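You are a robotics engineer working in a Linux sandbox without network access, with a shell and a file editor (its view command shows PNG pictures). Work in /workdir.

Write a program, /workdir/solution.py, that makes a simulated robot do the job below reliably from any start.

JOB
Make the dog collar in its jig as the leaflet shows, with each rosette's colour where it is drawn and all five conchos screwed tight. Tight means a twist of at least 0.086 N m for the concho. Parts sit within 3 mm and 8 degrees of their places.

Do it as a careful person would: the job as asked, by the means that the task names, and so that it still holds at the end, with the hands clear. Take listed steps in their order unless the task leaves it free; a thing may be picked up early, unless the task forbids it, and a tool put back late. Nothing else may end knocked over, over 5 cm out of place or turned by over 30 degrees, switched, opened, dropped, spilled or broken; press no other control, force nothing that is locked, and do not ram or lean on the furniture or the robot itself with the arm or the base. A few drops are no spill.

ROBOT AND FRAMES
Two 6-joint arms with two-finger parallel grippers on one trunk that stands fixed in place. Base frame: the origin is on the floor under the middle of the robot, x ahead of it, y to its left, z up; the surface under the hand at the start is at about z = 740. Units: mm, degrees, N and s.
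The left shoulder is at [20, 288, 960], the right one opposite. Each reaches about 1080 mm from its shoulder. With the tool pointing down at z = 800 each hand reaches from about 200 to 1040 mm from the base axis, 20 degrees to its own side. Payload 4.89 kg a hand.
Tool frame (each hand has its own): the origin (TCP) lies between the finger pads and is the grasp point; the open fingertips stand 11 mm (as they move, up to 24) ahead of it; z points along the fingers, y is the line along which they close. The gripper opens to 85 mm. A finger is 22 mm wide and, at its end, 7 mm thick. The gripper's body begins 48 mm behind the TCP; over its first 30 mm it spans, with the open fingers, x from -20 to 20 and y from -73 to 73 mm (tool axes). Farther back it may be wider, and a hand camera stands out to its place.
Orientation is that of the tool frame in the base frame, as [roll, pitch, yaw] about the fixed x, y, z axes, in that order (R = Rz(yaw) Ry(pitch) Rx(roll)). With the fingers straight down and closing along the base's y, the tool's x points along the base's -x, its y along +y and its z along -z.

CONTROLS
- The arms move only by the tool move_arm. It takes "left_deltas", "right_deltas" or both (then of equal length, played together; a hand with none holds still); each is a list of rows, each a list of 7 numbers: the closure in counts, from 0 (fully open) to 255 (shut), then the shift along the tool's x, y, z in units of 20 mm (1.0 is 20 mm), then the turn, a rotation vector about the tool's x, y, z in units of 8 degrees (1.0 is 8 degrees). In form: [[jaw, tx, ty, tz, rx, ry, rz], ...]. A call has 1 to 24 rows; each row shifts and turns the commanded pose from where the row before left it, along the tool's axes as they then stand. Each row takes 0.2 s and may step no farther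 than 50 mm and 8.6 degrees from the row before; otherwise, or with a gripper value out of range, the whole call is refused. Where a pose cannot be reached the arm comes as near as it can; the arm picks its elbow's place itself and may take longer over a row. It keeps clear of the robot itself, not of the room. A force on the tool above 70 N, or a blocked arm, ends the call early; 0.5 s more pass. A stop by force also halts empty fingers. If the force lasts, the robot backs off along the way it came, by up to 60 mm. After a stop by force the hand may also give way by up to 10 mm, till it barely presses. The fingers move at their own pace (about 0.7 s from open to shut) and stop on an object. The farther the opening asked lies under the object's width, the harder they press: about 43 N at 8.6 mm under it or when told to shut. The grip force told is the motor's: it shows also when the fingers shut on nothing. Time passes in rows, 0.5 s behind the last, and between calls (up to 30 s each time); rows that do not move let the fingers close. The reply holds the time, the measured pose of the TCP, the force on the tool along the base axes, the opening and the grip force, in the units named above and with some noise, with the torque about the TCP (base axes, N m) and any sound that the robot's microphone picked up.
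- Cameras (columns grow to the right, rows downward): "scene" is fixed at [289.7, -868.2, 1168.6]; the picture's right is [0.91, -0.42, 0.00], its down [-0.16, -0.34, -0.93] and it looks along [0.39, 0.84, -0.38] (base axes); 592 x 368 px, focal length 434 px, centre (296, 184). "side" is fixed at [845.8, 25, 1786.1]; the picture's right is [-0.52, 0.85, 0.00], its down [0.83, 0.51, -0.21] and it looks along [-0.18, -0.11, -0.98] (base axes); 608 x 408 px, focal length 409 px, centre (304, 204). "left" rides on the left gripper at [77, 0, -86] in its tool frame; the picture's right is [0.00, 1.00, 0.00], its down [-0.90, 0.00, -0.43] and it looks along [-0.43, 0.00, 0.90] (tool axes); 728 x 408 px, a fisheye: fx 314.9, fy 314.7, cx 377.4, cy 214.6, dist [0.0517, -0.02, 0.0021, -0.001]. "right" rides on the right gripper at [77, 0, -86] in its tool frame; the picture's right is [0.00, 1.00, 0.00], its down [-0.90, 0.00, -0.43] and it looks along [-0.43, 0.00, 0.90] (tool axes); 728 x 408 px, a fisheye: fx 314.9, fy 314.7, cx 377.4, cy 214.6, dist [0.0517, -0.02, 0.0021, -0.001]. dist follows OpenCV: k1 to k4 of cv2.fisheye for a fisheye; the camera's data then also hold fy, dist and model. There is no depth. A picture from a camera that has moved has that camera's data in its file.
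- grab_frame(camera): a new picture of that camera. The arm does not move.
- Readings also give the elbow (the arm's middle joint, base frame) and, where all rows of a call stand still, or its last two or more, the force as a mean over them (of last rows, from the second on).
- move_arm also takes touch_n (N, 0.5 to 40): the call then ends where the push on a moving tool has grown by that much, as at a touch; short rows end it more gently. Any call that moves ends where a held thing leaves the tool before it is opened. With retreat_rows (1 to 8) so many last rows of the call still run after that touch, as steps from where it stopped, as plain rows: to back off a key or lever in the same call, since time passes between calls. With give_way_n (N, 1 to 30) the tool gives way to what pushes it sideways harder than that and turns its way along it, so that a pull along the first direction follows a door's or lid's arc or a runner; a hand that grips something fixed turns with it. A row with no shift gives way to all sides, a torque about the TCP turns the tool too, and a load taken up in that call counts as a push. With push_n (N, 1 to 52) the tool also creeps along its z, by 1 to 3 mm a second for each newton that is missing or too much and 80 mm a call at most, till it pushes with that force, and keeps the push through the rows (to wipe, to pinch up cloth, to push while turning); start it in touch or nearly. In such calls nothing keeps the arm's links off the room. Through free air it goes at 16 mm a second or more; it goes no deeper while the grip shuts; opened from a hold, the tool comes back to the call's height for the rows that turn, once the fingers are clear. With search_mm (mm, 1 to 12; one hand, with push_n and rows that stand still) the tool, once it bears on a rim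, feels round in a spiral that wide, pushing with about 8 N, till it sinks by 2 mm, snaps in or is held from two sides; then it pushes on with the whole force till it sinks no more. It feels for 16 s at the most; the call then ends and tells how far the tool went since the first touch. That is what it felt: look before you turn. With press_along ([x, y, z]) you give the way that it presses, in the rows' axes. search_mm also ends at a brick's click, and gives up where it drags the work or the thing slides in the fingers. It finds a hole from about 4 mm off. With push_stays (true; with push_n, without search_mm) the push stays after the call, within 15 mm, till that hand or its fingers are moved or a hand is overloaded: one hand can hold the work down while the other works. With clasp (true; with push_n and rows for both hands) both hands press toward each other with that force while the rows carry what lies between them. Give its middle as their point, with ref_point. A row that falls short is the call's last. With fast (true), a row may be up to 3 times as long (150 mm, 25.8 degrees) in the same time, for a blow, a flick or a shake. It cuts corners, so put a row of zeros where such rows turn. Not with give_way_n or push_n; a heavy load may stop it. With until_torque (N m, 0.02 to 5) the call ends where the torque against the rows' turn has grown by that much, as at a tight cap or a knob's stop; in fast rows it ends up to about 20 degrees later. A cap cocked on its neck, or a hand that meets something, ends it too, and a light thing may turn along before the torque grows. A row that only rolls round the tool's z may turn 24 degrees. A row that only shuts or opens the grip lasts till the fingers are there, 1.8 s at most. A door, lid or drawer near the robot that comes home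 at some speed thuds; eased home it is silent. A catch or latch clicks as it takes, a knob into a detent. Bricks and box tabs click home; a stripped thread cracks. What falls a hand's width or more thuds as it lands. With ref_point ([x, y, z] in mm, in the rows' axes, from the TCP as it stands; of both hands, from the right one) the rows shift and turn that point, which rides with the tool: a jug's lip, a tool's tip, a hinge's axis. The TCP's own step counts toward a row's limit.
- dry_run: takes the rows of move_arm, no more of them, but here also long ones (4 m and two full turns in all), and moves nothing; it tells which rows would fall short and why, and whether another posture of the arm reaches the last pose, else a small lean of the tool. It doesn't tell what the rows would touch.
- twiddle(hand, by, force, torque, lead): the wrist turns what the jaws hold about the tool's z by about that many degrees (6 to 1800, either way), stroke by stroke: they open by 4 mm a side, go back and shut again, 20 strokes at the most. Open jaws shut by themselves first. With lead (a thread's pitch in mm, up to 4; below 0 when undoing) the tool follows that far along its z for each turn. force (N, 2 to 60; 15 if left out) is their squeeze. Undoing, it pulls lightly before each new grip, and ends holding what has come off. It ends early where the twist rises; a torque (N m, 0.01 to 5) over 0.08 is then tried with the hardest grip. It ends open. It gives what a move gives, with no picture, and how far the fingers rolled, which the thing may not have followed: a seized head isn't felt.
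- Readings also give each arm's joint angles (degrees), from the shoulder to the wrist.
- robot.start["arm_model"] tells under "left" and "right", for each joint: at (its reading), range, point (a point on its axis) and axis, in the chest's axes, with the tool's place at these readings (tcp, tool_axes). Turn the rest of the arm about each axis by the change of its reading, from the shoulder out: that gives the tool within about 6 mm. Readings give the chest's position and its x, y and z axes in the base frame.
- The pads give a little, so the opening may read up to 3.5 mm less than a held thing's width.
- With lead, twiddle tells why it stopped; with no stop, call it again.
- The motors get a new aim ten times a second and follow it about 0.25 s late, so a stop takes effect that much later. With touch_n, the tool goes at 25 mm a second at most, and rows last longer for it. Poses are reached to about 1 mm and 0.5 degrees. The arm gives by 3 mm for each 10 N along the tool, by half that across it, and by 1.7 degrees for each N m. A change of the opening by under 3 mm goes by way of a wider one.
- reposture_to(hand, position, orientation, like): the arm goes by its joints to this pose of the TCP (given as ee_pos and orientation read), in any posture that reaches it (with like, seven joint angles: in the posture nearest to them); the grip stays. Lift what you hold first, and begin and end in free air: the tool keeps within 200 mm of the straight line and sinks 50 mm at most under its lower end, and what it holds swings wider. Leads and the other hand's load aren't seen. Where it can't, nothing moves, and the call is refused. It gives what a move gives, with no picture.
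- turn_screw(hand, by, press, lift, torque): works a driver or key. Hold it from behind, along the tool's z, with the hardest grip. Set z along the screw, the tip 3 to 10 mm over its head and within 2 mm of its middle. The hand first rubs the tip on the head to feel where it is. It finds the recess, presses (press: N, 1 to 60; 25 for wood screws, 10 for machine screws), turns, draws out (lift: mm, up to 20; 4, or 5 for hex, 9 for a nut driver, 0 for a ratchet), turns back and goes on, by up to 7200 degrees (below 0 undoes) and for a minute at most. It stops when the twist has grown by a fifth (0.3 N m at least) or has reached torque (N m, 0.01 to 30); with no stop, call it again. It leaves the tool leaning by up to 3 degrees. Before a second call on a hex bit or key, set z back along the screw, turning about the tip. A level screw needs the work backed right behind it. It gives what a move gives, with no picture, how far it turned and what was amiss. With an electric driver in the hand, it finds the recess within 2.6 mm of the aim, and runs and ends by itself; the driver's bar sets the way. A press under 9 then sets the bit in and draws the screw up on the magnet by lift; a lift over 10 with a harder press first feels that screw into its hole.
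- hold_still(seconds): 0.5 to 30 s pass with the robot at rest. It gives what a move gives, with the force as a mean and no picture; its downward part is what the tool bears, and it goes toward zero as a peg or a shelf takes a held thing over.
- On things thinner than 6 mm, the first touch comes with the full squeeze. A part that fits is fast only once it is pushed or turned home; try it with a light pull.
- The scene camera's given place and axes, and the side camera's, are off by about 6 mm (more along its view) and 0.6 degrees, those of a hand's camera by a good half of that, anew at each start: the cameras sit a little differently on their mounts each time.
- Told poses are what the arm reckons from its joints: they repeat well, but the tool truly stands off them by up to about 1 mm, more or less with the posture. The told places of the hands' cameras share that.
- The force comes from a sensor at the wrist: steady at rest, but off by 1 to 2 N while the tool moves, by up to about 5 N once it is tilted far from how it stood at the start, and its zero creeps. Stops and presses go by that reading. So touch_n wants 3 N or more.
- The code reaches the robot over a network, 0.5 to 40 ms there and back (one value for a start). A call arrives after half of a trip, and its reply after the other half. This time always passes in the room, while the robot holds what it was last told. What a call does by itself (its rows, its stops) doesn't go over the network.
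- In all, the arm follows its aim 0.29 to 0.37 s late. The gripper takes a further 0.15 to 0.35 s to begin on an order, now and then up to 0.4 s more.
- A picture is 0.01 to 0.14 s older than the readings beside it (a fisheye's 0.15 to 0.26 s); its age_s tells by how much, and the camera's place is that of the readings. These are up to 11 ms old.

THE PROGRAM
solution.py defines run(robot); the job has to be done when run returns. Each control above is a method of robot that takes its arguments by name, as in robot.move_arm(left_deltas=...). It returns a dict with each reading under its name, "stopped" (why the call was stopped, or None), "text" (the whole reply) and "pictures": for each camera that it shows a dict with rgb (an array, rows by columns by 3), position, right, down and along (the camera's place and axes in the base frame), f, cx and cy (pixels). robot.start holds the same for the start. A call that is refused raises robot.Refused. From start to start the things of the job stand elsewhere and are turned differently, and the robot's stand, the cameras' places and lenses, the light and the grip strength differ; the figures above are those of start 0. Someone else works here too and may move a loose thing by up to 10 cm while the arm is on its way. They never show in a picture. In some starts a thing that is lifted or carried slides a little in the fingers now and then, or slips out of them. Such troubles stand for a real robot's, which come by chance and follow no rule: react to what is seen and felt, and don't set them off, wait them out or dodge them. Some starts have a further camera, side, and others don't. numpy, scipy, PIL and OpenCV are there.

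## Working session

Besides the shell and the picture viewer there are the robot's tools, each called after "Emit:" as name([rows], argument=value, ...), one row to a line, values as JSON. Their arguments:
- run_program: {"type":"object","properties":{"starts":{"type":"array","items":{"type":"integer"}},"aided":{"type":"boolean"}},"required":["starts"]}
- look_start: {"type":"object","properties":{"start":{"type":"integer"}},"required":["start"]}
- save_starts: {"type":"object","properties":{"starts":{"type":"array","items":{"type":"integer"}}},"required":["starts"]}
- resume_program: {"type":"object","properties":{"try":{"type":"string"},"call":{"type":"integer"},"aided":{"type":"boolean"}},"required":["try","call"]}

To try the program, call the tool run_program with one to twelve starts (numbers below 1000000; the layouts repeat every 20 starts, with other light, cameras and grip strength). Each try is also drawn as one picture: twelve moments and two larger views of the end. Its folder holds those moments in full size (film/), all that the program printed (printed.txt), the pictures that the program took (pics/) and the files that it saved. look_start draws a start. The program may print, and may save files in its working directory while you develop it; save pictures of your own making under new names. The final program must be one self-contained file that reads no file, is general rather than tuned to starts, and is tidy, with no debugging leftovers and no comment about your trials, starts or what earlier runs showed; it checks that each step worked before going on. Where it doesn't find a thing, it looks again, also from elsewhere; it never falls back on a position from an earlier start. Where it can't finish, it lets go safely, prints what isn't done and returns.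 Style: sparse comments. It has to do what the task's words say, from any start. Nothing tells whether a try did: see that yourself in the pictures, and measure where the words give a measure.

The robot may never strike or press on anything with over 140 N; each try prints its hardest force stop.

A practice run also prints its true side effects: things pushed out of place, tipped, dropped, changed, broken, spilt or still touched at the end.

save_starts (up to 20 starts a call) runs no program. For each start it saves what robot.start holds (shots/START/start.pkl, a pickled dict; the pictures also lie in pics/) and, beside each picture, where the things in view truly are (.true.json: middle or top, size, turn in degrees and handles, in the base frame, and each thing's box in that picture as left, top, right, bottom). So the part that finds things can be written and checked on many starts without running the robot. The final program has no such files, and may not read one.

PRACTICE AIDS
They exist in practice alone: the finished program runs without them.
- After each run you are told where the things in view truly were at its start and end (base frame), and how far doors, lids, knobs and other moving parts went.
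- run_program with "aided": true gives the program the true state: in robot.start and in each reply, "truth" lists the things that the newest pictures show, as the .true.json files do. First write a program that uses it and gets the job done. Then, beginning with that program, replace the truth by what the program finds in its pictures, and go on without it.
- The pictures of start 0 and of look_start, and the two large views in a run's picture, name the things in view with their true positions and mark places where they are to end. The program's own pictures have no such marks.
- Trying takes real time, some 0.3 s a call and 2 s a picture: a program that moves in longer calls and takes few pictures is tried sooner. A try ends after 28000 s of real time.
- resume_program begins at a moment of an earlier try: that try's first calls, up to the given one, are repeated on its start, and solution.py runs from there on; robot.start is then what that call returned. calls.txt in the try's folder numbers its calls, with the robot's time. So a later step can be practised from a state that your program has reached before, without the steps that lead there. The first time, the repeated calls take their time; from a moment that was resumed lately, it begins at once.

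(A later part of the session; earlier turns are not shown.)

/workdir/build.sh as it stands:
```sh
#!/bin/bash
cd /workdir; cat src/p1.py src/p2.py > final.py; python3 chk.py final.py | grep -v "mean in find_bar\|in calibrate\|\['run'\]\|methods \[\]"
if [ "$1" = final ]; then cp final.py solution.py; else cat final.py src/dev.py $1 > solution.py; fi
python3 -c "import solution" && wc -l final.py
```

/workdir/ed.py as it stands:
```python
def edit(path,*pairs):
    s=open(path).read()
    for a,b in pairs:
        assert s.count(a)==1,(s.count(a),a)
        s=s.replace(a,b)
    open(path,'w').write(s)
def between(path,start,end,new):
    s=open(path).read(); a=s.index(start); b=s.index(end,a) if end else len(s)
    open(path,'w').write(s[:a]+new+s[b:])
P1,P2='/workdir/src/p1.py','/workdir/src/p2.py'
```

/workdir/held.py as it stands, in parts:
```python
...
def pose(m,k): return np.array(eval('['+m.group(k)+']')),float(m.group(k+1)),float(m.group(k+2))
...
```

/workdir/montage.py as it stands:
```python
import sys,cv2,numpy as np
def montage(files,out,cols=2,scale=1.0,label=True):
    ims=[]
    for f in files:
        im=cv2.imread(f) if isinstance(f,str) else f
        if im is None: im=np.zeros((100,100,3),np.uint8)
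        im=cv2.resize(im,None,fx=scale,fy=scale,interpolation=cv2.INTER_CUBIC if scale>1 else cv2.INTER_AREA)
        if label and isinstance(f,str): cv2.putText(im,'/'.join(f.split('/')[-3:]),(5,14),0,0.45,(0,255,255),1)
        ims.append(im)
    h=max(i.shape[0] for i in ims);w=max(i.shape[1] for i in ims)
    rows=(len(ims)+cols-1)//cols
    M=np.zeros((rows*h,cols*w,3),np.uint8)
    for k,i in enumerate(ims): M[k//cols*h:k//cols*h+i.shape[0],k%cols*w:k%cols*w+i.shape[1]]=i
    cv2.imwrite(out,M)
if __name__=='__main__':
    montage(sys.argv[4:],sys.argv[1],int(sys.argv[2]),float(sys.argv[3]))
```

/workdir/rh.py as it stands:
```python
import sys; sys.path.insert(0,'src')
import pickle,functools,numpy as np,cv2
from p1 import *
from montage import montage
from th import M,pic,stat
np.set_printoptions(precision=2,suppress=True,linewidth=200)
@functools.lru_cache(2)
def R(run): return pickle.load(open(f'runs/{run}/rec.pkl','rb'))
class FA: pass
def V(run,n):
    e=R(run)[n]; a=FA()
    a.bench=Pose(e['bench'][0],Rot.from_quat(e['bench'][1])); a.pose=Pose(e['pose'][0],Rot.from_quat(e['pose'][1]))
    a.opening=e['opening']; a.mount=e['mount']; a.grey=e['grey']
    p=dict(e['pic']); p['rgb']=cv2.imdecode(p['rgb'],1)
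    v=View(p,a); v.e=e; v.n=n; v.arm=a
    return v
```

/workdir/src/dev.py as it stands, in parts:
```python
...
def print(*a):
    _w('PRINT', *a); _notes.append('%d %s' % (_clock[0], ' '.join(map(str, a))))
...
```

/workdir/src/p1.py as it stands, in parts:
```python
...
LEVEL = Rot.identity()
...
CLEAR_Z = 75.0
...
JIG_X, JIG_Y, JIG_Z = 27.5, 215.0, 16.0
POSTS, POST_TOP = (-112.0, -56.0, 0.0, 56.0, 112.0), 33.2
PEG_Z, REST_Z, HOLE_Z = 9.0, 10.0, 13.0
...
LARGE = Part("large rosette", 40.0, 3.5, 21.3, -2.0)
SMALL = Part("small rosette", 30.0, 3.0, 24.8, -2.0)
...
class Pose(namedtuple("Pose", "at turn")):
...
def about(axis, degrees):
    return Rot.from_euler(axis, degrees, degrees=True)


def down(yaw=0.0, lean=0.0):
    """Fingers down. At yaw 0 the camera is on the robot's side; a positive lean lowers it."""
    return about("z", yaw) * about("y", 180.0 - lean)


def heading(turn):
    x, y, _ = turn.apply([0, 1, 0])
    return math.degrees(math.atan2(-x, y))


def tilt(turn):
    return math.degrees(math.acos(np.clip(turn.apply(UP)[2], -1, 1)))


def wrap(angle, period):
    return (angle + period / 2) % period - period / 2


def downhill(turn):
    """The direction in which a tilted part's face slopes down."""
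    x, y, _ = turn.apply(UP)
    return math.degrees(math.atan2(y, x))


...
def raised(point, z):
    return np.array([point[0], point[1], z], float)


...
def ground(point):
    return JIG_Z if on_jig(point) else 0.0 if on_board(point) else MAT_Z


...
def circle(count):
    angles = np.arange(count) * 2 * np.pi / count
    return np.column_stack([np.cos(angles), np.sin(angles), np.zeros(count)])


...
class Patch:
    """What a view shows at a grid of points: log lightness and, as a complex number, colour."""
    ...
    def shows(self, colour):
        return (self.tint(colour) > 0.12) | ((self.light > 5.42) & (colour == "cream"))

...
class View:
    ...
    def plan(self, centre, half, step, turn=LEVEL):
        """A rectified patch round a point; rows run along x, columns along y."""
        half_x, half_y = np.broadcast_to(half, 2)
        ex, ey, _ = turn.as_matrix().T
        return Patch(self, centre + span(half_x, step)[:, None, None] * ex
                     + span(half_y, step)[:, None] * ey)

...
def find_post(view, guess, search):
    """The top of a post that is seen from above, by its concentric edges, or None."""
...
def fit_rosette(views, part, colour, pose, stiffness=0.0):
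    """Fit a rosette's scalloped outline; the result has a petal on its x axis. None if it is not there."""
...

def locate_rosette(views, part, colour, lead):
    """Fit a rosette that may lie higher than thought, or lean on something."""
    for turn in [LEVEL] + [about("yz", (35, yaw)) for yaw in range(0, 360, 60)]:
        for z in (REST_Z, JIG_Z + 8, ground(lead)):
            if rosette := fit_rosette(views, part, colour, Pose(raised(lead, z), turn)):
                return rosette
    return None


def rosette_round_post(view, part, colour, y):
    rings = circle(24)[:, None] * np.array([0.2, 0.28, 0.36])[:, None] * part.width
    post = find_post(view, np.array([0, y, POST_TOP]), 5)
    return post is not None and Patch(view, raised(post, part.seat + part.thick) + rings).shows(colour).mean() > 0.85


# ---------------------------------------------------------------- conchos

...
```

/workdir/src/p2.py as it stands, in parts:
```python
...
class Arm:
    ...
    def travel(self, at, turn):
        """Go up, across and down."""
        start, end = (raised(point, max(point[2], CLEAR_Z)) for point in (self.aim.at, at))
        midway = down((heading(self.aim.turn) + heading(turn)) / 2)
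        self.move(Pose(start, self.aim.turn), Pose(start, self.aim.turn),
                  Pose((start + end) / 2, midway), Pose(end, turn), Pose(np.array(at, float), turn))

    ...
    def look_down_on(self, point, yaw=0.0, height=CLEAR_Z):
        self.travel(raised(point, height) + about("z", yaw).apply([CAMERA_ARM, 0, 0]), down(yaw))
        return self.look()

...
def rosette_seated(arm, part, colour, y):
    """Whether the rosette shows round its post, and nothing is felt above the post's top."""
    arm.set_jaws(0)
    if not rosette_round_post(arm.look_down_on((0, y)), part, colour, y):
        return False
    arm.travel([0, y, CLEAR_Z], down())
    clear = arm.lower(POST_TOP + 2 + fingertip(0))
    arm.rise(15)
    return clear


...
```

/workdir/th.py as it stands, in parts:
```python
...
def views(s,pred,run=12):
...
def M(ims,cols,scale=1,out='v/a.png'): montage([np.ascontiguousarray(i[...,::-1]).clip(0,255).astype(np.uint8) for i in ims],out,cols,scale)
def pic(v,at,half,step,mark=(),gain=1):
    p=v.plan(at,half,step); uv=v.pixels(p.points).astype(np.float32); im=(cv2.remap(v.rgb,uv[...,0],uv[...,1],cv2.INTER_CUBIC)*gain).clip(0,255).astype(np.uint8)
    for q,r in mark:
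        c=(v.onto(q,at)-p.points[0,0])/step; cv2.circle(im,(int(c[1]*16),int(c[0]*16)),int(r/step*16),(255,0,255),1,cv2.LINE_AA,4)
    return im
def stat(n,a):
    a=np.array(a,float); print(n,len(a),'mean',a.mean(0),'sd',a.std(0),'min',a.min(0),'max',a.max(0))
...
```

```bash
cd /workdir && python3 - <<'E'
from rh import *
ims=[]
for n,at in ((136,[4.46,-204.9,8.9]),(114,[74.8,110.8,9.1]),(73,[13.3,121.4,25.8]),(88,[33.4,121,19])):
    for k in (0,1):
        v=V('017_start106',n+k); ims.append(pic(v,np.array(at),36,0.25,[(np.array(at),19)]))
M(ims[0::2]+ims[1::2],4)
v=V('017_start106',73)
for name,at in (('cream',[13,130,25]),('wood',[22,160,16]),('wood',[-22,100,16]),('strap',[10,90,19])):
    p=v.plan(np.array(at,float),2,0.5); c=p.chroma.mean(); print(name,round(abs(c),2),round(np.degrees(np.angle(c))),p.light.mean().round(2))
E
```

```text
cream 0.4 -58 5.25
wood 0.27 -59 5.39
wood 0.13 -63 2.3
strap 0.33 -25 5.18
```

View /workdir/v/a.png

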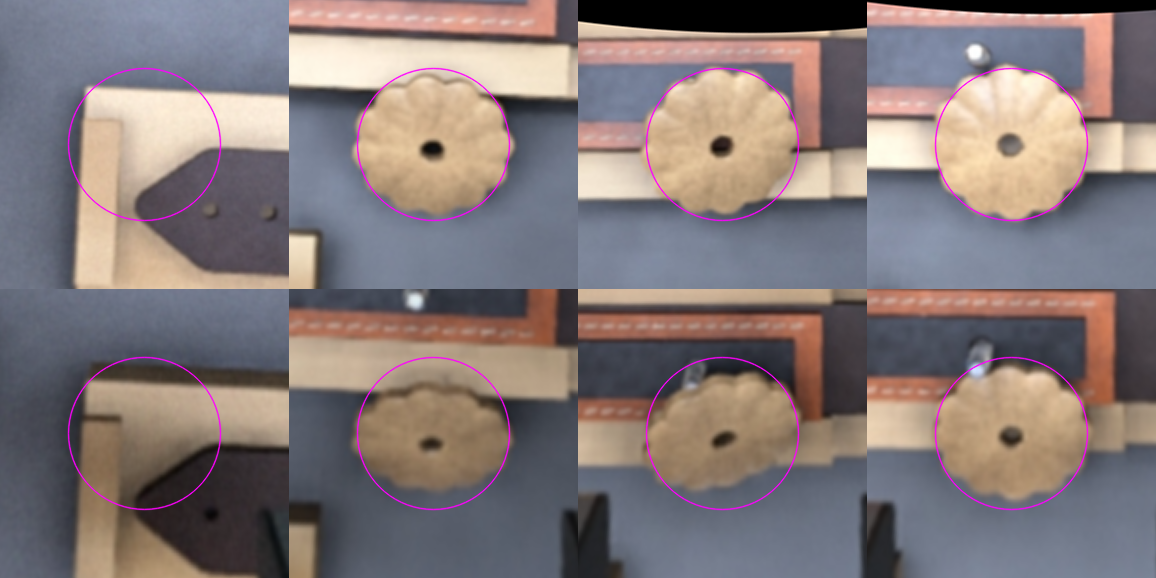

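```bash
cd /workdir && python3 - <<'E'
from ed import *
between(P1,'def locate_rosette(','# ---------------------------------------------------------------- conchos','''def shows_rosette(view, part, colour, pose):
    rings = circle(24)[:, None] * np.array([0.2, 0.28, 0.36])[:, None] * part.width
    return Patch(view, pose.at + rings @ pose.turn.as_matrix().T).shows(colour).mean() > 0.85


def locate_rosette(views, part, colour, lead):
    """Fit a rosette that may lie higher than thought, or lean on something."""
    for turn in [LEVEL] + [about("yz", (35, yaw)) for yaw in range(0, 360, 60)]:
        for z in (REST_Z, JIG_Z + 8, ground(lead)):
            rosette = fit_rosette(views, part, colour, Pose(raised(lead, z), turn))
            rosette = rosette and fit_rosette(views, part, colour, rosette)
            if rosette and shows_rosette(views[0], part, colour, rosette):
                return rosette
    return None


''')
edit(P2,('''    if not rosette_round_post(arm.look_down_on((0, y)), part, colour, y):
        return False
    arm.travel([0, y, CLEAR_Z], down())
''','''    view = arm.look_down_on((0, y))
    post = find_post(view, np.array([0, y, POST_TOP]), 5)
    if post is None or not shows_rosette(view, part, colour, Pose(raised(post, part.seat + part.thick), LEVEL)):
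        return False
    arm.travel(raised(post, CLEAR_Z), down())
'''))
E
./build.sh f_ros.py; cat > tl.py <<'E'
import re,glob,time,sys
from rh import *
from held import P,pose
D=[]
for r in sorted(glob.glob('runs/017*')+glob.glob('runs/016_start11')):
    r=r[5:]
    for l in open(f'runs/{r}/log.txt'):
        m=re.search(r'fit_rosette \[\[V(\d+) V(\d+)\] (large|small) rosette (\w+) '+P+r'\] -> (None|'+P+')',l)
        if m:
            f=locate_rosette([V(r,int(m.group(k))) for k in (1,2)],LARGE if m.group(3)=='large' else SMALL,m.group(4),pose(m,5)[0])
            old=None if m.group(8)=='None' else pose(m,9)
            if (f is None)!=(old is None) or (f and tilt(f.turn)>4): print(r,m.group(1),old and (old[0],old[2]),f and (f.at,round(tilt(f.turn)),round(downhill(f.turn))))
            elif f: D.append(np.r_[f.at-old[0],tilt(f.turn),wrap(heading(f.turn)-old[1],30),f.at[2]])
stat('d',D)
E
python3 tl.py
```

```text
unused local profiles in fit_strip
unused local widened in find_post_row
1263 final.py
016_start11 61 (array([ 49.22, -74.21,   6.9 ]), 14.4) (array([ 49.25, -74.22,   6.8 ]), 15, 145)
016_start11 72 (array([ 49.81, -51.76,   3.82]), 7.8) (array([ 49.84, -51.72,   3.86]), 8, 13)
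016_start11 83 (array([ 49.66, -51.81,   3.57]), 8.1) (array([ 49.68, -51.86,   3.33]), 7, -1)
016_start11 94 (array([ 49.8 , -51.62,   2.81]), 7.5) (array([ 49.81, -51.68,   2.81]), 7, -12)
016_start11 105 (array([ 49.92, -51.7 ,   2.79]), 5.4) (array([ 49.87, -51.78,   2.77]), 6, -8)
017_start106 61 (array([ 18.06, 263.93,   7.53]), 17.4) (array([ 18.07, 263.98,   7.49]), 17, 167)
017_start106 73 (array([ 13.32, 121.37,  25.96]), 27.6) (array([ 13.34, 121.35,  25.9 ]), 28, 32)
017_start106 88 (array([ 33.43, 121.05,  19.06]), 13.9) (array([ 33.43, 121.06,  19.32]), 14, 2)
017_start106 101 (array([ 46.25, 117.57,  19.05]), 13.0) (array([ 46.23, 117.64,  19.27]), 13, 3)
017_start106 114 None (array([ 75.85, 110.53,  10.66]), 29, -2)
017_start106 181 None (array([ 75.7 , 110.71,  10.64]), 28, -3)
d 119 mean [ 0.01  0.    0.02  1.37  0.02 11.02] sd [0.03 0.04 0.09 0.77 0.21 0.52] min [-0.06 -0.1  -0.21  0.06 -0.52  9.32] max [ 0.11  0.1   0.23  3.62  0.52 12.18]
```

Emit:
run_program(starts=[117,107,106,120,121,123,124,128,130,132,135,139], aided=true)

```text
start 117: the program ran to its end; ended at 4323 s after 3194 calls; force stops 0; side effects: none; picture: runs/019_start117/film.png
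truly, at the start (base frame, mm): face strap middle [520.0, 55.0, 764.0], turned -90.0 degrees; inlay strip middle [580.0, 55.0, 763.0], turned -90.0 degrees; large rosette middle [550.0, 385.0, 763.0], turned -90.0 degrees; large rosette middle [475.0, -205.0, 763.0], turned -90.0 degrees; large rosette middle [405.0, 385.0, 763.0], turned -90.0 degrees; large rosette middle [475.0, -275.0, 763.0], turned -90.0 degrees; large rosette middle [475.0, 315.0, 763.0], turned -90.0 degrees; small rosette middle [405.0, -205.0, 762.0], turned -90.0 degrees; small rosette middle [405.0, 315.0, 762.0], turned -90.0 degrees; small rosette middle [550.0, -275.0, 762.0], turned -90.0 degrees; small rosette middle [475.0, 385.0, 762.0], turned -90.0 degrees; small rosette middle [405.0, -275.0, 762.0], turned -90.0 degrees; concho middle [327.0, 397.0, 745.0], turned 20.0 degrees; concho middle [637.0, 27.0, 745.0], turned -135.0 degrees; concho middle [672.0, 171.0, 745.0], turned -141.0 degrees; concho middle [589.0, -128.0, 757.0], turned -172.0 degrees
truly, at the end (base frame, mm): face strap middle [436.0, 54.0, 770.0], turned -90.0 degrees; inlay strip middle [435.0, 55.0, 772.0], turned -90.0 degrees; large rosette middle [435.0, 167.0, 775.0], turned -107.0 degrees; large rosette middle [436.0, -1.0, 775.0], turned -91.0 degrees; large rosette middle [435.0, 54.0, 775.0], turned -122.0 degrees; large rosette middle [435.0, 111.0, 775.0], turned -91.0 degrees; large rosette middle [436.0, -58.0, 775.0], turned -91.0 degrees; small rosette middle [550.0, 15.0, 753.0], turned 134.0 degrees; small rosette middle [550.0, 15.0, 756.0], turned 165.0 degrees; small rosette middle [436.0, -1.0, 778.0], turned -95.0 degrees; small rosette middle [436.0, 55.0, 778.0], turned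 -135.0 degrees; small rosette middle [435.0, 167.0, 778.0], turned -108.0 degrees; concho middle [436.0, 110.0, 782.0], turned -154.0 degrees; concho middle [435.0, -2.0, 785.0], turned 147.0 degrees; concho middle [436.0, 166.0, 785.0], turned -151.0 degrees; concho middle [436.0, 54.0, 785.0], turned 175.0 degrees
ut | 2051 small rosette 4 (red): no red small rosette was found | 2299 small rosette 4 (red): no red small rosette was found | 2543 small rosette 4 (red): no red small rosette was found | 2792 small rosette 4 (red): no red small rosette was found | 3045 small rosette 4 (red): no red small rosette was found | 3297 small rosette 4 (red): no red small rosette was found | 3300 FAILED small rosette 4 (red) | 3527 concho 2: it slipped out | 3775 concho 3: it slipped out | 4189 concho 5: the concho does not get tight | 4201 concho 5: there is no concho on the post | 4215 concho 5: there is no concho on the post | 4230 concho 5: there is no concho on the post | 4244 concho 5: there is no concho on the post | 4258 concho 5: there is no concho on the post | 4273 concho 5: there is no concho on the post | 4312 concho 5: there is no concho on the post | 4315 FAILED concho 5 | 4323 Not done: concho 5

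start 107: the program ran to its end; ended at 2507 s after 1839 calls; force stops 0; side effects: none; picture: runs/019_start107/film.png
truly, at the start (base frame, mm): face strap middle [520.0, 155.0, 764.0], turned -90.0 degrees; inlay strip middle [580.0, 155.0, 763.0], turned -90.0 degrees; large rosette middle [550.0, 485.0, 763.0], turned -90.0 degrees; large rosette middle [475.0, -105.0, 763.0], turned -90.0 degrees; large rosette middle [405.0, 485.0, 763.0], turned -90.0 degrees; large rosette middle [475.0, -175.0, 763.0], turned -90.0 degrees; large rosette middle [475.0, 415.0, 763.0], turned -90.0 degrees; small rosette middle [405.0, -105.0, 762.0], turned -90.0 degrees; small rosette middle [405.0, 415.0, 762.0], turned -90.0 degrees; small rosette middle [550.0, -175.0, 762.0], turned -90.0 degrees; small rosette middle [475.0, 485.0, 762.0], turned -90.0 degrees; small rosette middle [405.0, -175.0, 762.0], turned -90.0 degrees; concho middle [667.0, 401.0, 745.0], turned 167.0 degrees; concho middle [605.0, 404.0, 757.0], turned 156.0 degrees; concho middle [481.0, 363.0, 757.0], turned -19.0 degrees; concho middle [388.0, 177.0, 757.0], turned 114.0 degrees
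truly, at the end (base frame, mm): face strap middle [436.0, 157.0, 770.0], turned -90.0 degrees; inlay strip middle [436.0, 157.0, 772.0], turned -90.0 degrees; large rosette middle [436.0, 45.0, 775.0], turned -89.0 degrees; large rosette middle [436.0, 101.0, 775.0], turned -93.0 degrees; large rosette middle [436.0, 269.0, 775.0], turned -4.0 degrees; large rosette middle [436.0, 213.0, 775.0], turned -91.0 degrees; large rosette middle [436.0, 157.0, 775.0], turned -89.0 degrees; small rosette middle [436.0, 269.0, 778.0], turned -89.0 degrees; small rosette middle [436.0, 101.0, 778.0], turned -93.0 degrees; small rosette middle [436.0, 157.0, 778.0], turned -94.0 degrees; small rosette middle [436.0, 213.0, 778.0], turned 28.0 degrees; small rosette middle [436.0, 45.0, 778.0], turned -95.0 degrees; concho middle [435.0, 157.0, 785.0], turned 130.0 degrees; concho middle [436.0, 269.0, 785.0], turned 144.0 degrees; concho middle [436.0, 213.0, 785.0], turned -32.0 degrees; concho middle [435.0, 101.0, 785.0], turned 99.0 degrees
2 (teal): it slipped out | 653 large rosette 5 (cream): it slipped out | 799 small rosette 1 (teal): it slipped out | 901 small rosette 2 (red): it slipped out | 1007 small rosette 3 (red): it slipped out | 1064 small rosette 3 (red): the small rosette is not in the fingers | 1123 small rosette 3 (red): the small rosette is not in the fingers | 1181 small rosette 3 (red): the small rosette is not in the fingers | 1239 small rosette 3 (red): the small rosette is not in the fingers | 1345 small rosette 4 (red): it slipped out | 1409 small rosette 4 (red): the small rosette is not in the fingers | 1476 small rosette 4 (red): the small rosette is not in the fingers | 1542 small rosette 4 (red): the small rosette is not in the fingers | 1606 small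 rosette 4 (red): the small rosette is not in the fingers | 1820 concho 1: it slipped out | 2016 concho 2: it slipped out | 2506 The collar is made.

start 106: the program ran to its end; ended at 3561 s after 2508 calls; force stops 0; side effects: none; picture: runs/019_start106/film.png
truly, at the start (base frame, mm): face strap middle [570.0, -45.0, 764.0], turned -90.0 degrees; inlay strip middle [630.0, -45.0, 763.0], turned -90.0 degrees; large rosette middle [600.0, 285.0, 763.0], turned -90.0 degrees; large rosette middle [525.0, -305.0, 763.0], turned -90.0 degrees; large rosette middle [455.0, 285.0, 763.0], turned -90.0 degrees; large rosette middle [525.0, -375.0, 763.0], turned -90.0 degrees; large rosette middle [525.0, 215.0, 763.0], turned -90.0 degrees; small rosette middle [455.0, -305.0, 762.0], turned -90.0 degrees; small rosette middle [455.0, 215.0, 762.0], turned -90.0 degrees; small rosette middle [600.0, -375.0, 762.0], turned -90.0 degrees; small rosette middle [525.0, 285.0, 762.0], turned -90.0 degrees; small rosette middle [455.0, -375.0, 762.0], turned -90.0 degrees; concho middle [396.0, 87.0, 745.0], turned -76.0 degrees; concho middle [388.0, -77.0, 745.0], turned 54.0 degrees; concho middle [645.0, 201.0, 757.0], turned -41.0 degrees; concho middle [567.0, -254.0, 757.0], turned 166.0 degrees
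truly, at the end (base frame, mm): face strap middle [484.0, -45.0, 770.0], turned -90.0 degrees; inlay strip middle [484.0, -45.0, 772.0], turned -90.0 degrees; large rosette middle [484.0, -44.0, 775.0], turned -86.0 degrees; large rosette middle [484.0, -100.0, 775.0], turned -89.0 degrees; large rosette middle [484.0, 67.0, 775.0], turned 39.0 degrees; large rosette middle [484.0, 12.0, 775.0], turned -88.0 degrees; large rosette middle [484.0, -156.0, 775.0], turned -92.0 degrees; small rosette middle [485.0, -157.0, 778.0], turned -107.0 degrees; small rosette middle [484.0, -100.0, 778.0], turned -95.0 degrees; small rosette middle [572.0, 12.0, 766.0], turned -95.0 degrees; small rosette middle [591.0, -5.0, 753.0], turned -151.0 degrees; small rosette middle [484.0, 67.0, 778.0], turned -89.0 degrees; concho middle [485.0, 68.0, 785.0], turned -85.0 degrees; concho middle [485.0, -100.0, 785.0], turned 52.0 degrees; concho middle [485.0, 12.0, 782.0], turned -63.0 degrees; concho middle [485.0, -156.0, 785.0], turned 145.0 degrees
 rosette 4 (red): it slipped out | 1873 small rosette 4 (red): the small rosette is not in the fingers | 1938 small rosette 4 (red): the small rosette is not in the fingers | 2007 small rosette 4 (red): it slipped out | 2109 small rosette 4 (red): the small rosette is not in the fingers | 2112 FAILED small rosette 4 (red) | 2226 concho 1: it slipped out | 2399 concho 2: it slipped out | 2459 concho 2: the concho is not in the fingers | 2979 concho 4: the concho does not get tight | 3094 concho 5: it slipped out | 3453 concho 5: the concho does not get tight | 3464 concho 5: there is no concho on the post | 3480 concho 5: there is no concho on the post | 3494 concho 5: there is no concho on the post | 3509 concho 5: there is no concho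 on the post | 3524 concho 5: there is no concho on the post | 3551 concho 5: there is no concho on the post | 3553 FAILED concho 5 | 3561 Not done: concho 5

start 120: the program ran to its end; ended at 2711 s after 1952 calls; force stops 1, the hardest at 70 N; side effects: none; picture: runs/019_start120/film.png
truly, at the start (base frame, mm): face strap middle [720.0, -45.0, 764.0], turned -90.0 degrees; inlay strip middle [780.0, -45.0, 763.0], turned -90.0 degrees; large rosette middle [750.0, 285.0, 763.0], turned -90.0 degrees; large rosette middle [675.0, -305.0, 763.0], turned -90.0 degrees; large rosette middle [605.0, 285.0, 763.0], turned -90.0 degrees; large rosette middle [675.0, -375.0, 763.0], turned -90.0 degrees; large rosette middle [675.0, 215.0, 763.0], turned -90.0 degrees; small rosette middle [605.0, -305.0, 762.0], turned -90.0 degrees; small rosette middle [605.0, 215.0, 762.0], turned -90.0 degrees; small rosette middle [750.0, -375.0, 762.0], turned -90.0 degrees; small rosette middle [675.0, 285.0, 762.0], turned -90.0 degrees; small rosette middle [605.0, -375.0, 762.0], turned -90.0 degrees; concho middle [837.0, 43.0, 745.0], turned 65.0 degrees; concho middle [845.0, -52.0, 745.0], turned -22.0 degrees; concho middle [808.0, 260.0, 757.0], turned 165.0 degrees; concho middle [902.0, -242.0, 745.0], turned 18.0 degrees
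truly, at the end (base frame, mm): face strap middle [636.0, -45.0, 770.0], turned -90.0 degrees; inlay strip middle [636.0, -45.0, 772.0], turned -90.0 degrees; large rosette middle [636.0, -44.0, 775.0], turned -97.0 degrees; large rosette middle [636.0, -100.0, 775.0], turned -68.0 degrees; large rosette middle [636.0, -157.0, 775.0], turned -91.0 degrees; large rosette middle [636.0, 11.0, 775.0], turned -88.0 degrees; large rosette middle [635.0, 67.0, 775.0], turned -89.0 degrees; small rosette middle [682.0, -24.0, 753.0], turned -89.0 degrees; small rosette middle [636.0, -100.0, 778.0], turned -88.0 degrees; small rosette middle [636.0, -44.0, 778.0], turned -59.0 degrees; small rosette middle [703.0, 77.0, 753.0], turned -102.0 degrees; small rosette middle [636.0, -157.0, 778.0], turned -89.0 degrees; concho middle [636.0, 67.0, 782.0], turned 177.0 degrees; concho middle [845.0, -52.0, 745.0], turned -22.0 degrees; concho middle [808.0, 261.0, 757.0], turned 165.0 degrees; concho middle [678.0, -158.0, 757.0], turned 166.0 degrees
cho 3: there is no concho on the post | 2476 FAILED concho 3 | 2488 concho 4: there is no concho on the post | 2501 concho 4: there is no concho on the post | 2516 concho 4: there is no concho on the post | 2530 concho 4: there is no concho on the post | 2544 concho 4: there is no concho on the post | 2558 concho 4: there is no concho on the post | 2573 concho 4: there is no concho on the post | 2587 concho 4: there is no concho on the post | 2590 FAILED concho 4 | 2601 concho 5: there is no concho on the post | 2616 concho 5: there is no concho on the post | 2630 concho 5: there is no concho on the post | 2644 concho 5: there is no concho on the post | 2658 concho 5: there is no concho on the post | 2672 concho 5: there is no concho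 on the post | 2686 concho 5: there is no concho on the post | 2701 concho 5: there is no concho on the post | 2703 FAILED concho 5 | 2710 Not done: concho 5

start 121: the program ran to its end; ended at 4732 s after 3390 calls; force stops 0; side effects: collar lining was pushed out of place; picture: runs/019_start121/film.png
truly, at the start (base frame, mm): face strap middle [670.0, 105.0, 764.0], turned -90.0 degrees; inlay strip middle [730.0, 105.0, 763.0], turned -90.0 degrees; large rosette middle [700.0, 435.0, 763.0], turned -90.0 degrees; large rosette middle [625.0, -155.0, 763.0], turned -90.0 degrees; large rosette middle [555.0, 435.0, 763.0], turned -90.0 degrees; large rosette middle [625.0, -225.0, 763.0], turned -90.0 degrees; large rosette middle [625.0, 365.0, 763.0], turned -90.0 degrees; small rosette middle [555.0, -155.0, 762.0], turned -90.0 degrees; small rosette middle [555.0, 365.0, 762.0], turned -90.0 degrees; small rosette middle [700.0, -225.0, 762.0], turned -90.0 degrees; small rosette middle [625.0, 435.0, 762.0], turned -90.0 degrees; small rosette middle [555.0, -225.0, 762.0], turned -90.0 degrees; concho middle [496.0, 121.0, 745.0], turned 102.0 degrees; concho middle [797.0, 294.0, 745.0], turned 69.0 degrees; concho middle [473.0, 221.0, 745.0], turned -103.0 degrees; concho middle [494.0, -30.0, 745.0], turned -71.0 degrees
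truly, at the end (base frame, mm): face strap middle [636.0, 117.0, 764.0], turned -88.0 degrees; inlay strip middle [634.0, 117.0, 766.0], turned -88.0 degrees; large rosette middle [630.0, 230.0, 769.0], turned -69.0 degrees; large rosette middle [635.0, 61.0, 768.0], turned -117.0 degrees; large rosette middle [636.0, 5.0, 768.0], turned -88.0 degrees; large rosette middle [632.0, 173.0, 769.0], turned -86.0 degrees; large rosette middle [633.0, 117.0, 769.0], turned -94.0 degrees; small rosette middle [635.0, 5.0, 771.0], turned -88.0 degrees; small rosette middle [633.0, 61.0, 771.0], turned -84.0 degrees; small rosette middle [630.0, 173.0, 772.0], turned -116.0 degrees; small rosette middle [632.0, 117.0, 772.0], turned -85.0 degrees; small rosette middle [629.0, 229.0, 772.0], turned -70.0 degrees; concho middle [496.0, 121.0, 745.0], turned 102.0 degrees; concho middle [663.0, 213.0, 757.0], turned -118.0 degrees; concho middle [700.0, 145.0, 757.0], turned 23.0 degrees; concho middle [632.0, 5.0, 779.0], turned -64.0 degrees
 concho 3: the post was not seen | 3042 concho 3: the post was not seen | 3131 concho 3: the post was not seen | 3222 concho 3: the post was not seen | 3311 concho 3: the post was not seen | 3322 FAILED concho 3 | 3397 concho 4: the post was not seen | 3475 concho 4: it slipped out | 3579 concho 4: the post was not seen | 3666 concho 4: the post was not seen | 3751 concho 4: the post was not seen | 3837 concho 4: the post was not seen | 3924 concho 4: the post was not seen | 4013 concho 4: the post was not seen | 4023 FAILED concho 4 | 4100 concho 5: the post was not seen | 4186 concho 5: the post was not seen | 4272 concho 5: the post was not seen | 4360 concho 5: the post was not seen | 4449 concho 5: the post was not seen | 4537 concho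 5: the post was not seen | 4625 concho 5: the post was not seen | 4714 concho 5: the post was not seen | 4725 FAILED concho 5 | 4731 Not done: concho 5

start 123: the program ran to its end; ended at 2466 s after 1780 calls; force stops 0; side effects: none; picture: runs/019_start123/film.png
truly, at the start (base frame, mm): face strap middle [670.0, 105.0, 764.0], turned -90.0 degrees; inlay strip middle [730.0, 105.0, 763.0], turned -90.0 degrees; large rosette middle [700.0, 435.0, 763.0], turned -90.0 degrees; large rosette middle [625.0, -155.0, 763.0], turned -90.0 degrees; large rosette middle [555.0, 435.0, 763.0], turned -90.0 degrees; large rosette middle [625.0, -225.0, 763.0], turned -90.0 degrees; large rosette middle [625.0, 365.0, 763.0], turned -90.0 degrees; small rosette middle [555.0, -155.0, 762.0], turned -90.0 degrees; small rosette middle [555.0, 365.0, 762.0], turned -90.0 degrees; small rosette middle [700.0, -225.0, 762.0], turned -90.0 degrees; small rosette middle [625.0, 435.0, 762.0], turned -90.0 degrees; small rosette middle [555.0, -225.0, 762.0], turned -90.0 degrees; concho middle [486.0, 271.0, 745.0], turned -110.0 degrees; concho middle [494.0, 384.0, 745.0], turned 24.0 degrees; concho middle [791.0, 298.0, 745.0], turned -122.0 degrees; concho middle [830.0, -189.0, 745.0], turned 179.0 degrees
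truly, at the end (base frame, mm): face strap middle [586.0, 102.0, 770.0], turned -90.0 degrees; inlay strip middle [586.0, 102.0, 772.0], turned -90.0 degrees; large rosette middle [586.0, 214.0, 775.0], turned -82.0 degrees; large rosette middle [586.0, 46.0, 775.0], turned -90.0 degrees; large rosette middle [585.0, -10.0, 775.0], turned -91.0 degrees; large rosette middle [587.0, 158.0, 775.0], turned 150.0 degrees; large rosette middle [587.0, 103.0, 775.0], turned -84.0 degrees; small rosette middle [585.0, -10.0, 778.0], turned -117.0 degrees; small rosette middle [586.0, 46.0, 778.0], turned -98.0 degrees; small rosette middle [586.0, 159.0, 778.0], turned -152.0 degrees; small rosette middle [586.0, 102.0, 778.0], turned -99.0 degrees; small rosette middle [586.0, 214.0, 778.0], turned -72.0 degrees; concho middle [586.0, 103.0, 785.0], turned -129.0 degrees; concho middle [586.0, 159.0, 785.0], turned 8.0 degrees; concho middle [586.0, 215.0, 785.0], turned -130.0 degrees; concho middle [586.0, -9.0, 785.0], turned 166.0 degrees
ge rosette 2 (teal): it slipped out | 456 large rosette 4 (teal): the large rosette is not in the fingers | 519 large rosette 4 (teal): the large rosette is not in the fingers | 589 large rosette 4 (teal): it slipped out | 804 small rosette 2 (red): it slipped out | 901 small rosette 3 (red): it slipped out | 1013 small rosette 4 (red): it slipped out | 1102 small rosette 4 (red): the small rosette is not in the fingers | 1166 small rosette 4 (red): the small rosette is not in the fingers | 1230 small rosette 4 (red): the small rosette is not in the fingers | 1295 small rosette 4 (red): the small rosette is not in the fingers | 1365 small rosette 4 (red): it slipped out | 1506 small rosette 5 (teal): it slipped out | 1564 small rosette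 5 (teal): the small rosette is not in the fingers | 1669 search | 1778 concho 1: it slipped out | 2081 concho 3: it slipped out | 2466 The collar is made.

start 124: the program ran to its end; ended at 2129 s after 1566 calls; force stops 0; side effects: none; picture: runs/019_start124/film.png
truly, at the start (base frame, mm): face strap middle [620.0, 55.0, 764.0], turned -90.0 degrees; inlay strip middle [680.0, 55.0, 763.0], turned -90.0 degrees; large rosette middle [650.0, 385.0, 763.0], turned -90.0 degrees; large rosette middle [575.0, -205.0, 763.0], turned -90.0 degrees; large rosette middle [505.0, 385.0, 763.0], turned -90.0 degrees; large rosette middle [575.0, -275.0, 763.0], turned -90.0 degrees; large rosette middle [575.0, 315.0, 763.0], turned -90.0 degrees; small rosette middle [505.0, -205.0, 762.0], turned -90.0 degrees; small rosette middle [505.0, 315.0, 762.0], turned -90.0 degrees; small rosette middle [650.0, -275.0, 762.0], turned -90.0 degrees; small rosette middle [575.0, 385.0, 762.0], turned -90.0 degrees; small rosette middle [505.0, -275.0, 762.0], turned -90.0 degrees; concho middle [410.0, 188.0, 745.0], turned -51.0 degrees; concho middle [739.0, 358.0, 745.0], turned -117.0 degrees; concho middle [684.0, 432.0, 751.0], turned -11.0 degrees; concho middle [626.0, -210.0, 757.0], turned -161.0 degrees
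truly, at the end (base frame, mm): face strap middle [535.0, 54.0, 770.0], turned -90.0 degrees; inlay strip middle [535.0, 54.0, 772.0], turned -90.0 degrees; large rosette middle [534.0, -58.0, 775.0], turned -92.0 degrees; large rosette middle [535.0, -2.0, 775.0], turned -90.0 degrees; large rosette middle [536.0, 54.0, 775.0], turned -123.0 degrees; large rosette middle [536.0, 110.0, 775.0], turned -58.0 degrees; large rosette middle [535.0, 167.0, 775.0], turned -83.0 degrees; small rosette middle [534.0, -58.0, 778.0], turned -166.0 degrees; small rosette middle [535.0, -1.0, 778.0], turned -95.0 degrees; small rosette middle [535.0, 110.0, 778.0], turned -93.0 degrees; small rosette middle [535.0, 54.0, 778.0], turned -93.0 degrees; small rosette middle [536.0, 167.0, 778.0], turned -108.0 degrees; concho middle [535.0, 55.0, 785.0], turned -71.0 degrees; concho middle [535.0, 111.0, 785.0], turned -131.0 degrees; concho middle [535.0, 167.0, 785.0], turned -36.0 degrees; concho middle [535.0, -1.0, 785.0], turned -176.0 degrees
295 large rosette 2 (teal): it slipped out | 405 large rosette 3 (cream): it slipped out | 540 large rosette 4 (teal): it slipped out | 700 small rosette 1 (teal): it slipped out | 762 small rosette 1 (teal): the small rosette is not in the fingers | 985 small rosette 4 (red): it slipped out | 1088 small rosette 5 (teal): the small rosette has shifted in the fingers | 1144 small rosette 5 (teal): the small rosette is not in the fingers | 1206 small rosette 5 (teal): the small rosette is not in the fingers | 1269 small rosette 5 (teal): the small rosette is not in the fingers | 1331 small rosette 5 (teal): the small rosette is not in the fingers | 1440 concho 1: it slipped out | 1631 concho 2: it slipped out | 1890 concho 4: it slipped out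 | 2128 The collar is made.

start 128: the program ran to its end; ended at 1937 s after 1358 calls; force stops 0; side effects: none; picture: runs/019_start128/film.png
truly, at the start (base frame, mm): face strap middle [620.0, 155.0, 764.0], turned -90.0 degrees; inlay strip middle [680.0, 155.0, 763.0], turned -90.0 degrees; large rosette middle [650.0, 485.0, 763.0], turned -90.0 degrees; large rosette middle [575.0, -105.0, 763.0], turned -90.0 degrees; large rosette middle [505.0, 485.0, 763.0], turned -90.0 degrees; large rosette middle [575.0, -175.0, 763.0], turned -90.0 degrees; large rosette middle [575.0, 415.0, 763.0], turned -90.0 degrees; small rosette middle [505.0, -105.0, 762.0], turned -90.0 degrees; small rosette middle [505.0, 415.0, 762.0], turned -90.0 degrees; small rosette middle [650.0, -175.0, 762.0], turned -90.0 degrees; small rosette middle [575.0, 485.0, 762.0], turned -90.0 degrees; small rosette middle [505.0, -175.0, 762.0], turned -90.0 degrees; concho middle [569.0, 542.0, 745.0], turned -171.0 degrees; concho middle [428.0, 192.0, 745.0], turned 14.0 degrees; concho middle [707.0, 490.0, 757.0], turned 32.0 degrees; concho middle [620.0, -94.0, 757.0], turned 86.0 degrees
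truly, at the end (base frame, mm): face strap middle [536.0, 153.0, 770.0], turned -90.0 degrees; inlay strip middle [535.0, 153.0, 772.0], turned -90.0 degrees; large rosette middle [536.0, 153.0, 775.0], turned -87.0 degrees; large rosette middle [536.0, 97.0, 775.0], turned -89.0 degrees; large rosette middle [536.0, 265.0, 775.0], turned -61.0 degrees; large rosette middle [536.0, 209.0, 775.0], turned -93.0 degrees; large rosette middle [536.0, 41.0, 775.0], turned -91.0 degrees; small rosette middle [536.0, 41.0, 778.0], turned -116.0 degrees; small rosette middle [536.0, 153.0, 778.0], turned -93.0 degrees; small rosette middle [536.0, 97.0, 778.0], turned -92.0 degrees; small rosette middle [536.0, 209.0, 778.0], turned -90.0 degrees; small rosette middle [536.0, 266.0, 778.0], turned -110.0 degrees; concho middle [536.0, 265.0, 785.0], turned -83.0 degrees; concho middle [536.0, 153.0, 785.0], turned 1.0 degrees; concho middle [536.0, 209.0, 785.0], turned 20.0 degrees; concho middle [536.0, 41.0, 785.0], turned 145.0 degrees
263 large rosette 1 (cream): it slipped out | 443 large rosette 3 (cream): it slipped out | 544 large rosette 4 (teal): it slipped out | 721 large rosette 5 (cream): the large rosette is not in the fingers | 940 small rosette 3 (red): the small rosette is not in the fingers | 1203 concho 1: it slipped out | 1527 concho 3: it slipped out | 1666 search | 1937 The collar is made.

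start 130: the program ran to its end; ended at 2447 s after 1750 calls; force stops 0; side effects: none; picture: runs/019_start130/film.png
truly, at the start (base frame, mm): face strap middle [570.0, 55.0, 764.0], turned -90.0 degrees; inlay strip middle [630.0, 55.0, 763.0], turned -90.0 degrees; large rosette middle [600.0, 385.0, 763.0], turned -90.0 degrees; large rosette middle [525.0, -205.0, 763.0], turned -90.0 degrees; large rosette middle [455.0, 385.0, 763.0], turned -90.0 degrees; large rosette middle [525.0, -275.0, 763.0], turned -90.0 degrees; large rosette middle [525.0, 315.0, 763.0], turned -90.0 degrees; small rosette middle [455.0, -205.0, 762.0], turned -90.0 degrees; small rosette middle [455.0, 315.0, 762.0], turned -90.0 degrees; small rosette middle [600.0, -275.0, 762.0], turned -90.0 degrees; small rosette middle [525.0, 385.0, 762.0], turned -90.0 degrees; small rosette middle [455.0, -275.0, 762.0], turned -90.0 degrees; concho middle [691.0, 110.0, 745.0], turned -70.0 degrees; concho middle [364.0, -46.0, 745.0], turned 153.0 degrees; concho middle [708.0, 258.0, 745.0], turned 101.0 degrees; concho middle [679.0, -357.0, 745.0], turned 56.0 degrees
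truly, at the end (base frame, mm): face strap middle [486.0, 53.0, 770.0], turned -90.0 degrees; inlay strip middle [486.0, 53.0, 772.0], turned -90.0 degrees; large rosette middle [486.0, 166.0, 775.0], turned -105.0 degrees; large rosette middle [486.0, 110.0, 775.0], turned 177.0 degrees; large rosette middle [486.0, -59.0, 775.0], turned -86.0 degrees; large rosette middle [486.0, -3.0, 775.0], turned -88.0 degrees; large rosette middle [486.0, 54.0, 775.0], turned -92.0 degrees; small rosette middle [486.0, -59.0, 778.0], turned -87.0 degrees; small rosette middle [486.0, -3.0, 778.0], turned -88.0 degrees; small rosette middle [485.0, 53.0, 778.0], turned -94.0 degrees; small rosette middle [486.0, 109.0, 778.0], turned -90.0 degrees; small rosette middle [486.0, 166.0, 778.0], turned -81.0 degrees; concho middle [486.0, 165.0, 785.0], turned 142.0 degrees; concho middle [485.0, -3.0, 785.0], turned 138.0 degrees; concho middle [486.0, 109.0, 785.0], turned 10.0 degrees; concho middle [485.0, -59.0, 785.0], turned 47.0 degrees
260 large rosette 1 (cream): it slipped out | 357 large rosette 2 (teal): it slipped out | 482 large rosette 3 (cream): it slipped out | 703 small rosette 1 (teal): it slipped out | 804 small rosette 2 (red): it slipped out | 906 small rosette 3 (red): it slipped out | 961 small rosette 3 (red): the small rosette is not in the fingers | 1020 small rosette 3 (red): the small rosette is not in the fingers | 1123 small rosette 4 (red): the small rosette is not in the fingers | 1188 small rosette 4 (red): the small rosette is not in the fingers | 1254 small rosette 4 (red): it slipped out | 1326 small rosette 4 (red): it slipped out | 1417 small rosette 4 (red): the small rosette is not in the fingers | 1482 small rosette 4 (red): the small rosette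 is not in the fingers | 1676 concho 1: it slipped out | 1932 concho 3: it slipped out | 2447 The collar is made.

start 132: the program ran to its end; ended at 3080 s after 2326 calls; force stops 0; side effects: none; picture: runs/019_start132/film.png
truly, at the start (base frame, mm): face strap middle [570.0, 155.0, 764.0], turned -90.0 degrees; inlay strip middle [630.0, 155.0, 763.0], turned -90.0 degrees; large rosette middle [600.0, 485.0, 763.0], turned -90.0 degrees; large rosette middle [525.0, -105.0, 763.0], turned -90.0 degrees; large rosette middle [455.0, 485.0, 763.0], turned -90.0 degrees; large rosette middle [525.0, -175.0, 763.0], turned -90.0 degrees; large rosette middle [525.0, 415.0, 763.0], turned -90.0 degrees; small rosette middle [455.0, -105.0, 762.0], turned -90.0 degrees; small rosette middle [455.0, 415.0, 762.0], turned -90.0 degrees; small rosette middle [600.0, -175.0, 762.0], turned -90.0 degrees; small rosette middle [525.0, 485.0, 762.0], turned -90.0 degrees; small rosette middle [455.0, -175.0, 762.0], turned -90.0 degrees; concho middle [689.0, 241.0, 745.0], turned -28.0 degrees; concho middle [690.0, 418.0, 745.0], turned -33.0 degrees; concho middle [430.0, 108.0, 757.0], turned -88.0 degrees; concho middle [693.0, -42.0, 745.0], turned 103.0 degrees
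truly, at the end (base frame, mm): face strap middle [486.0, 155.0, 770.0], turned -90.0 degrees; inlay strip middle [486.0, 155.0, 772.0], turned -90.0 degrees; large rosette middle [486.0, 155.0, 775.0], turned -88.0 degrees; large rosette middle [486.0, 100.0, 775.0], turned -87.0 degrees; large rosette middle [486.0, 44.0, 775.0], turned -177.0 degrees; large rosette middle [486.0, 212.0, 775.0], turned -91.0 degrees; large rosette middle [486.0, 268.0, 775.0], turned -89.0 degrees; small rosette middle [486.0, 44.0, 778.0], turned -178.0 degrees; small rosette middle [486.0, 100.0, 778.0], turned -88.0 degrees; small rosette middle [486.0, 212.0, 778.0], turned -136.0 degrees; small rosette middle [486.0, 155.0, 778.0], turned -60.0 degrees; small rosette middle [486.0, 268.0, 778.0], turned -134.0 degrees; concho middle [486.0, 212.0, 785.0], turned 45.0 degrees; concho middle [486.0, 268.0, 785.0], turned -52.0 degrees; concho middle [486.0, 100.0, 785.0], turned -84.0 degrees; concho middle [486.0, 44.0, 785.0], turned 100.0 degrees
eal): it slipped out | 684 large rosette 5 (cream): the large rosette is not on its post | 943 large rosette 5 (cream): no cream large rosette was found | 985 small rosette 1 (teal): it slipped out | 1084 small rosette 2 (red): it slipped out | 1167 small rosette 2 (red): the small rosette is not in the fingers | 1230 small rosette 2 (red): the small rosette is not in the fingers | 1291 small rosette 2 (red): the small rosette is not in the fingers | 1353 small rosette 2 (red): the small rosette is not in the fingers | 1418 small rosette 2 (red): it slipped out | 1522 small rosette 3 (red): it slipped out | 1600 small rosette 3 (red): the small rosette is not in the fingers | 1725 small rosette 4 (red): it slipped out | 1930 concho 1: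 it slipped out | 2117 concho 2: the concho is not in the fingers | 2284 concho 3: it slipped out | 2394 concho 3: it slipped out | 3079 The collar is made.

start 135: the program ran to its end; ended at 2284 s after 1648 calls; force stops 0; side effects: none; picture: runs/019_start135/film.png
truly, at the start (base frame, mm): face strap middle [570.0, 105.0, 764.0], turned -90.0 degrees; inlay strip middle [630.0, 105.0, 763.0], turned -90.0 degrees; large rosette middle [600.0, 435.0, 763.0], turned -90.0 degrees; large rosette middle [525.0, -155.0, 763.0], turned -90.0 degrees; large rosette middle [455.0, 435.0, 763.0], turned -90.0 degrees; large rosette middle [525.0, -225.0, 763.0], turned -90.0 degrees; large rosette middle [525.0, 365.0, 763.0], turned -90.0 degrees; small rosette middle [455.0, -155.0, 762.0], turned -90.0 degrees; small rosette middle [455.0, 365.0, 762.0], turned -90.0 degrees; small rosette middle [600.0, -225.0, 762.0], turned -90.0 degrees; small rosette middle [525.0, 435.0, 762.0], turned -90.0 degrees; small rosette middle [455.0, -225.0, 762.0], turned -90.0 degrees; concho middle [383.0, 441.0, 745.0], turned 180.0 degrees; concho middle [677.0, 301.0, 745.0], turned 110.0 degrees; concho middle [656.0, 428.0, 757.0], turned -86.0 degrees; concho middle [706.0, 103.0, 745.0], turned 169.0 degrees
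truly, at the end (base frame, mm): face strap middle [486.0, 103.0, 770.0], turned -90.0 degrees; inlay strip middle [485.0, 103.0, 772.0], turned -90.0 degrees; large rosette middle [484.0, 103.0, 775.0], turned -89.0 degrees; large rosette middle [484.0, 47.0, 775.0], turned -89.0 degrees; large rosette middle [485.0, -9.0, 775.0], turned -36.0 degrees; large rosette middle [485.0, 159.0, 775.0], turned -89.0 degrees; large rosette middle [485.0, 215.0, 775.0], turned -89.0 degrees; small rosette middle [485.0, -9.0, 778.0], turned -108.0 degrees; small rosette middle [485.0, 159.0, 778.0], turned -120.0 degrees; small rosette middle [486.0, 47.0, 778.0], turned -93.0 degrees; small rosette middle [485.0, 103.0, 778.0], turned -89.0 degrees; small rosette middle [485.0, 215.0, 778.0], turned 88.0 degrees; concho middle [485.0, 103.0, 785.0], turned 159.0 degrees; concho middle [485.0, 215.0, 785.0], turned 109.0 degrees; concho middle [485.0, 159.0, 785.0], turned -96.0 degrees; concho middle [485.0, -9.0, 785.0], turned 153.0 degrees
247 large rosette 1 (cream): it slipped out | 339 large rosette 1 (cream): the large rosette is not in the fingers | 645 small rosette 1 (teal): it slipped out | 788 small rosette 3 (red): it slipped out | 889 small rosette 4 (red): the small rosette is not in the fingers | 976 small rosette 4 (red): the small rosette is not in the fingers | 1082 small rosette 5 (teal): the small rosette is not in the fingers | 1150 small rosette 5 (teal): it slipped out | 1217 small rosette 5 (teal): it slipped out | 1388 concho 1: it slipped out | 1555 concho 2: it slipped out | 1644 search | 1651 concho 2: there is no concho on the post | 2040 concho 5: it slipped out | 2283 The collar is made.

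start 139: the program ran to its end; ended at 2323 s after 1634 calls; force stops 0; side effects: none; picture: runs/019_start139/film.png
truly, at the start (base frame, mm): face strap middle [620.0, 105.0, 764.0], turned -90.0 degrees; inlay strip middle [680.0, 105.0, 763.0], turned -90.0 degrees; large rosette middle [650.0, 435.0, 763.0], turned -90.0 degrees; large rosette middle [575.0, -155.0, 763.0], turned -90.0 degrees; large rosette middle [505.0, 435.0, 763.0], turned -90.0 degrees; large rosette middle [575.0, -225.0, 763.0], turned -90.0 degrees; large rosette middle [575.0, 365.0, 763.0], turned -90.0 degrees; small rosette middle [505.0, -155.0, 762.0], turned -90.0 degrees; small rosette middle [505.0, 365.0, 762.0], turned -90.0 degrees; small rosette middle [650.0, -225.0, 762.0], turned -90.0 degrees; small rosette middle [575.0, 435.0, 762.0], turned -90.0 degrees; small rosette middle [505.0, -225.0, 762.0], turned -90.0 degrees; concho middle [424.0, 63.0, 745.0], turned -102.0 degrees; concho middle [757.0, 345.0, 745.0], turned -175.0 degrees; concho middle [744.0, 30.0, 745.0], turned 171.0 degrees; concho middle [489.0, -308.0, 745.0], turned 105.0 degrees
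truly, at the end (base frame, mm): face strap middle [536.0, 105.0, 770.0], turned -90.0 degrees; inlay strip middle [536.0, 105.0, 772.0], turned -90.0 degrees; large rosette middle [536.0, 217.0, 775.0], turned -95.0 degrees; large rosette middle [537.0, 161.0, 775.0], turned -88.0 degrees; large rosette middle [536.0, -7.0, 775.0], turned -88.0 degrees; large rosette middle [537.0, 49.0, 775.0], turned -95.0 degrees; large rosette middle [537.0, 105.0, 775.0], turned -92.0 degrees; small rosette middle [536.0, -7.0, 778.0], turned -95.0 degrees; small rosette middle [537.0, 161.0, 778.0], turned 62.0 degrees; small rosette middle [537.0, 49.0, 778.0], turned -95.0 degrees; small rosette middle [537.0, 105.0, 778.0], turned -154.0 degrees; small rosette middle [536.0, 217.0, 778.0], turned -140.0 degrees; concho middle [536.0, 161.0, 785.0], turned -122.0 degrees; concho middle [536.0, 217.0, 785.0], turned 176.0 degrees; concho middle [536.0, -7.0, 785.0], turned 70.0 degrees; concho middle [536.0, 49.0, 785.0], turned 91.0 degrees
274 large rosette 1 (cream): it slipped out | 380 large rosette 2 (teal): it slipped out | 569 large rosette 4 (teal): it slipped out | 796 small rosette 2 (red): it slipped out | 841 small rosette 3 (red): it slipped out | 900 small rosette 3 (red): the small rosette is not in the fingers | 1009 small rosette 4 (red): it slipped out | 1080 small rosette 4 (red): it slipped out | 1138 small rosette 4 (red): the small rosette is not in the fingers | 1205 small rosette 4 (red): the small rosette is not in the fingers | 1348 small rosette 5 (teal): it slipped out | 1438 small rosette 5 (teal): the small rosette is not in the fingers | 1706 concho 2: it slipped out | 2095 concho 5: the concho is not in the fingers | 2166 concho 5: it slipped out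 | 2322 The collar is made.
```

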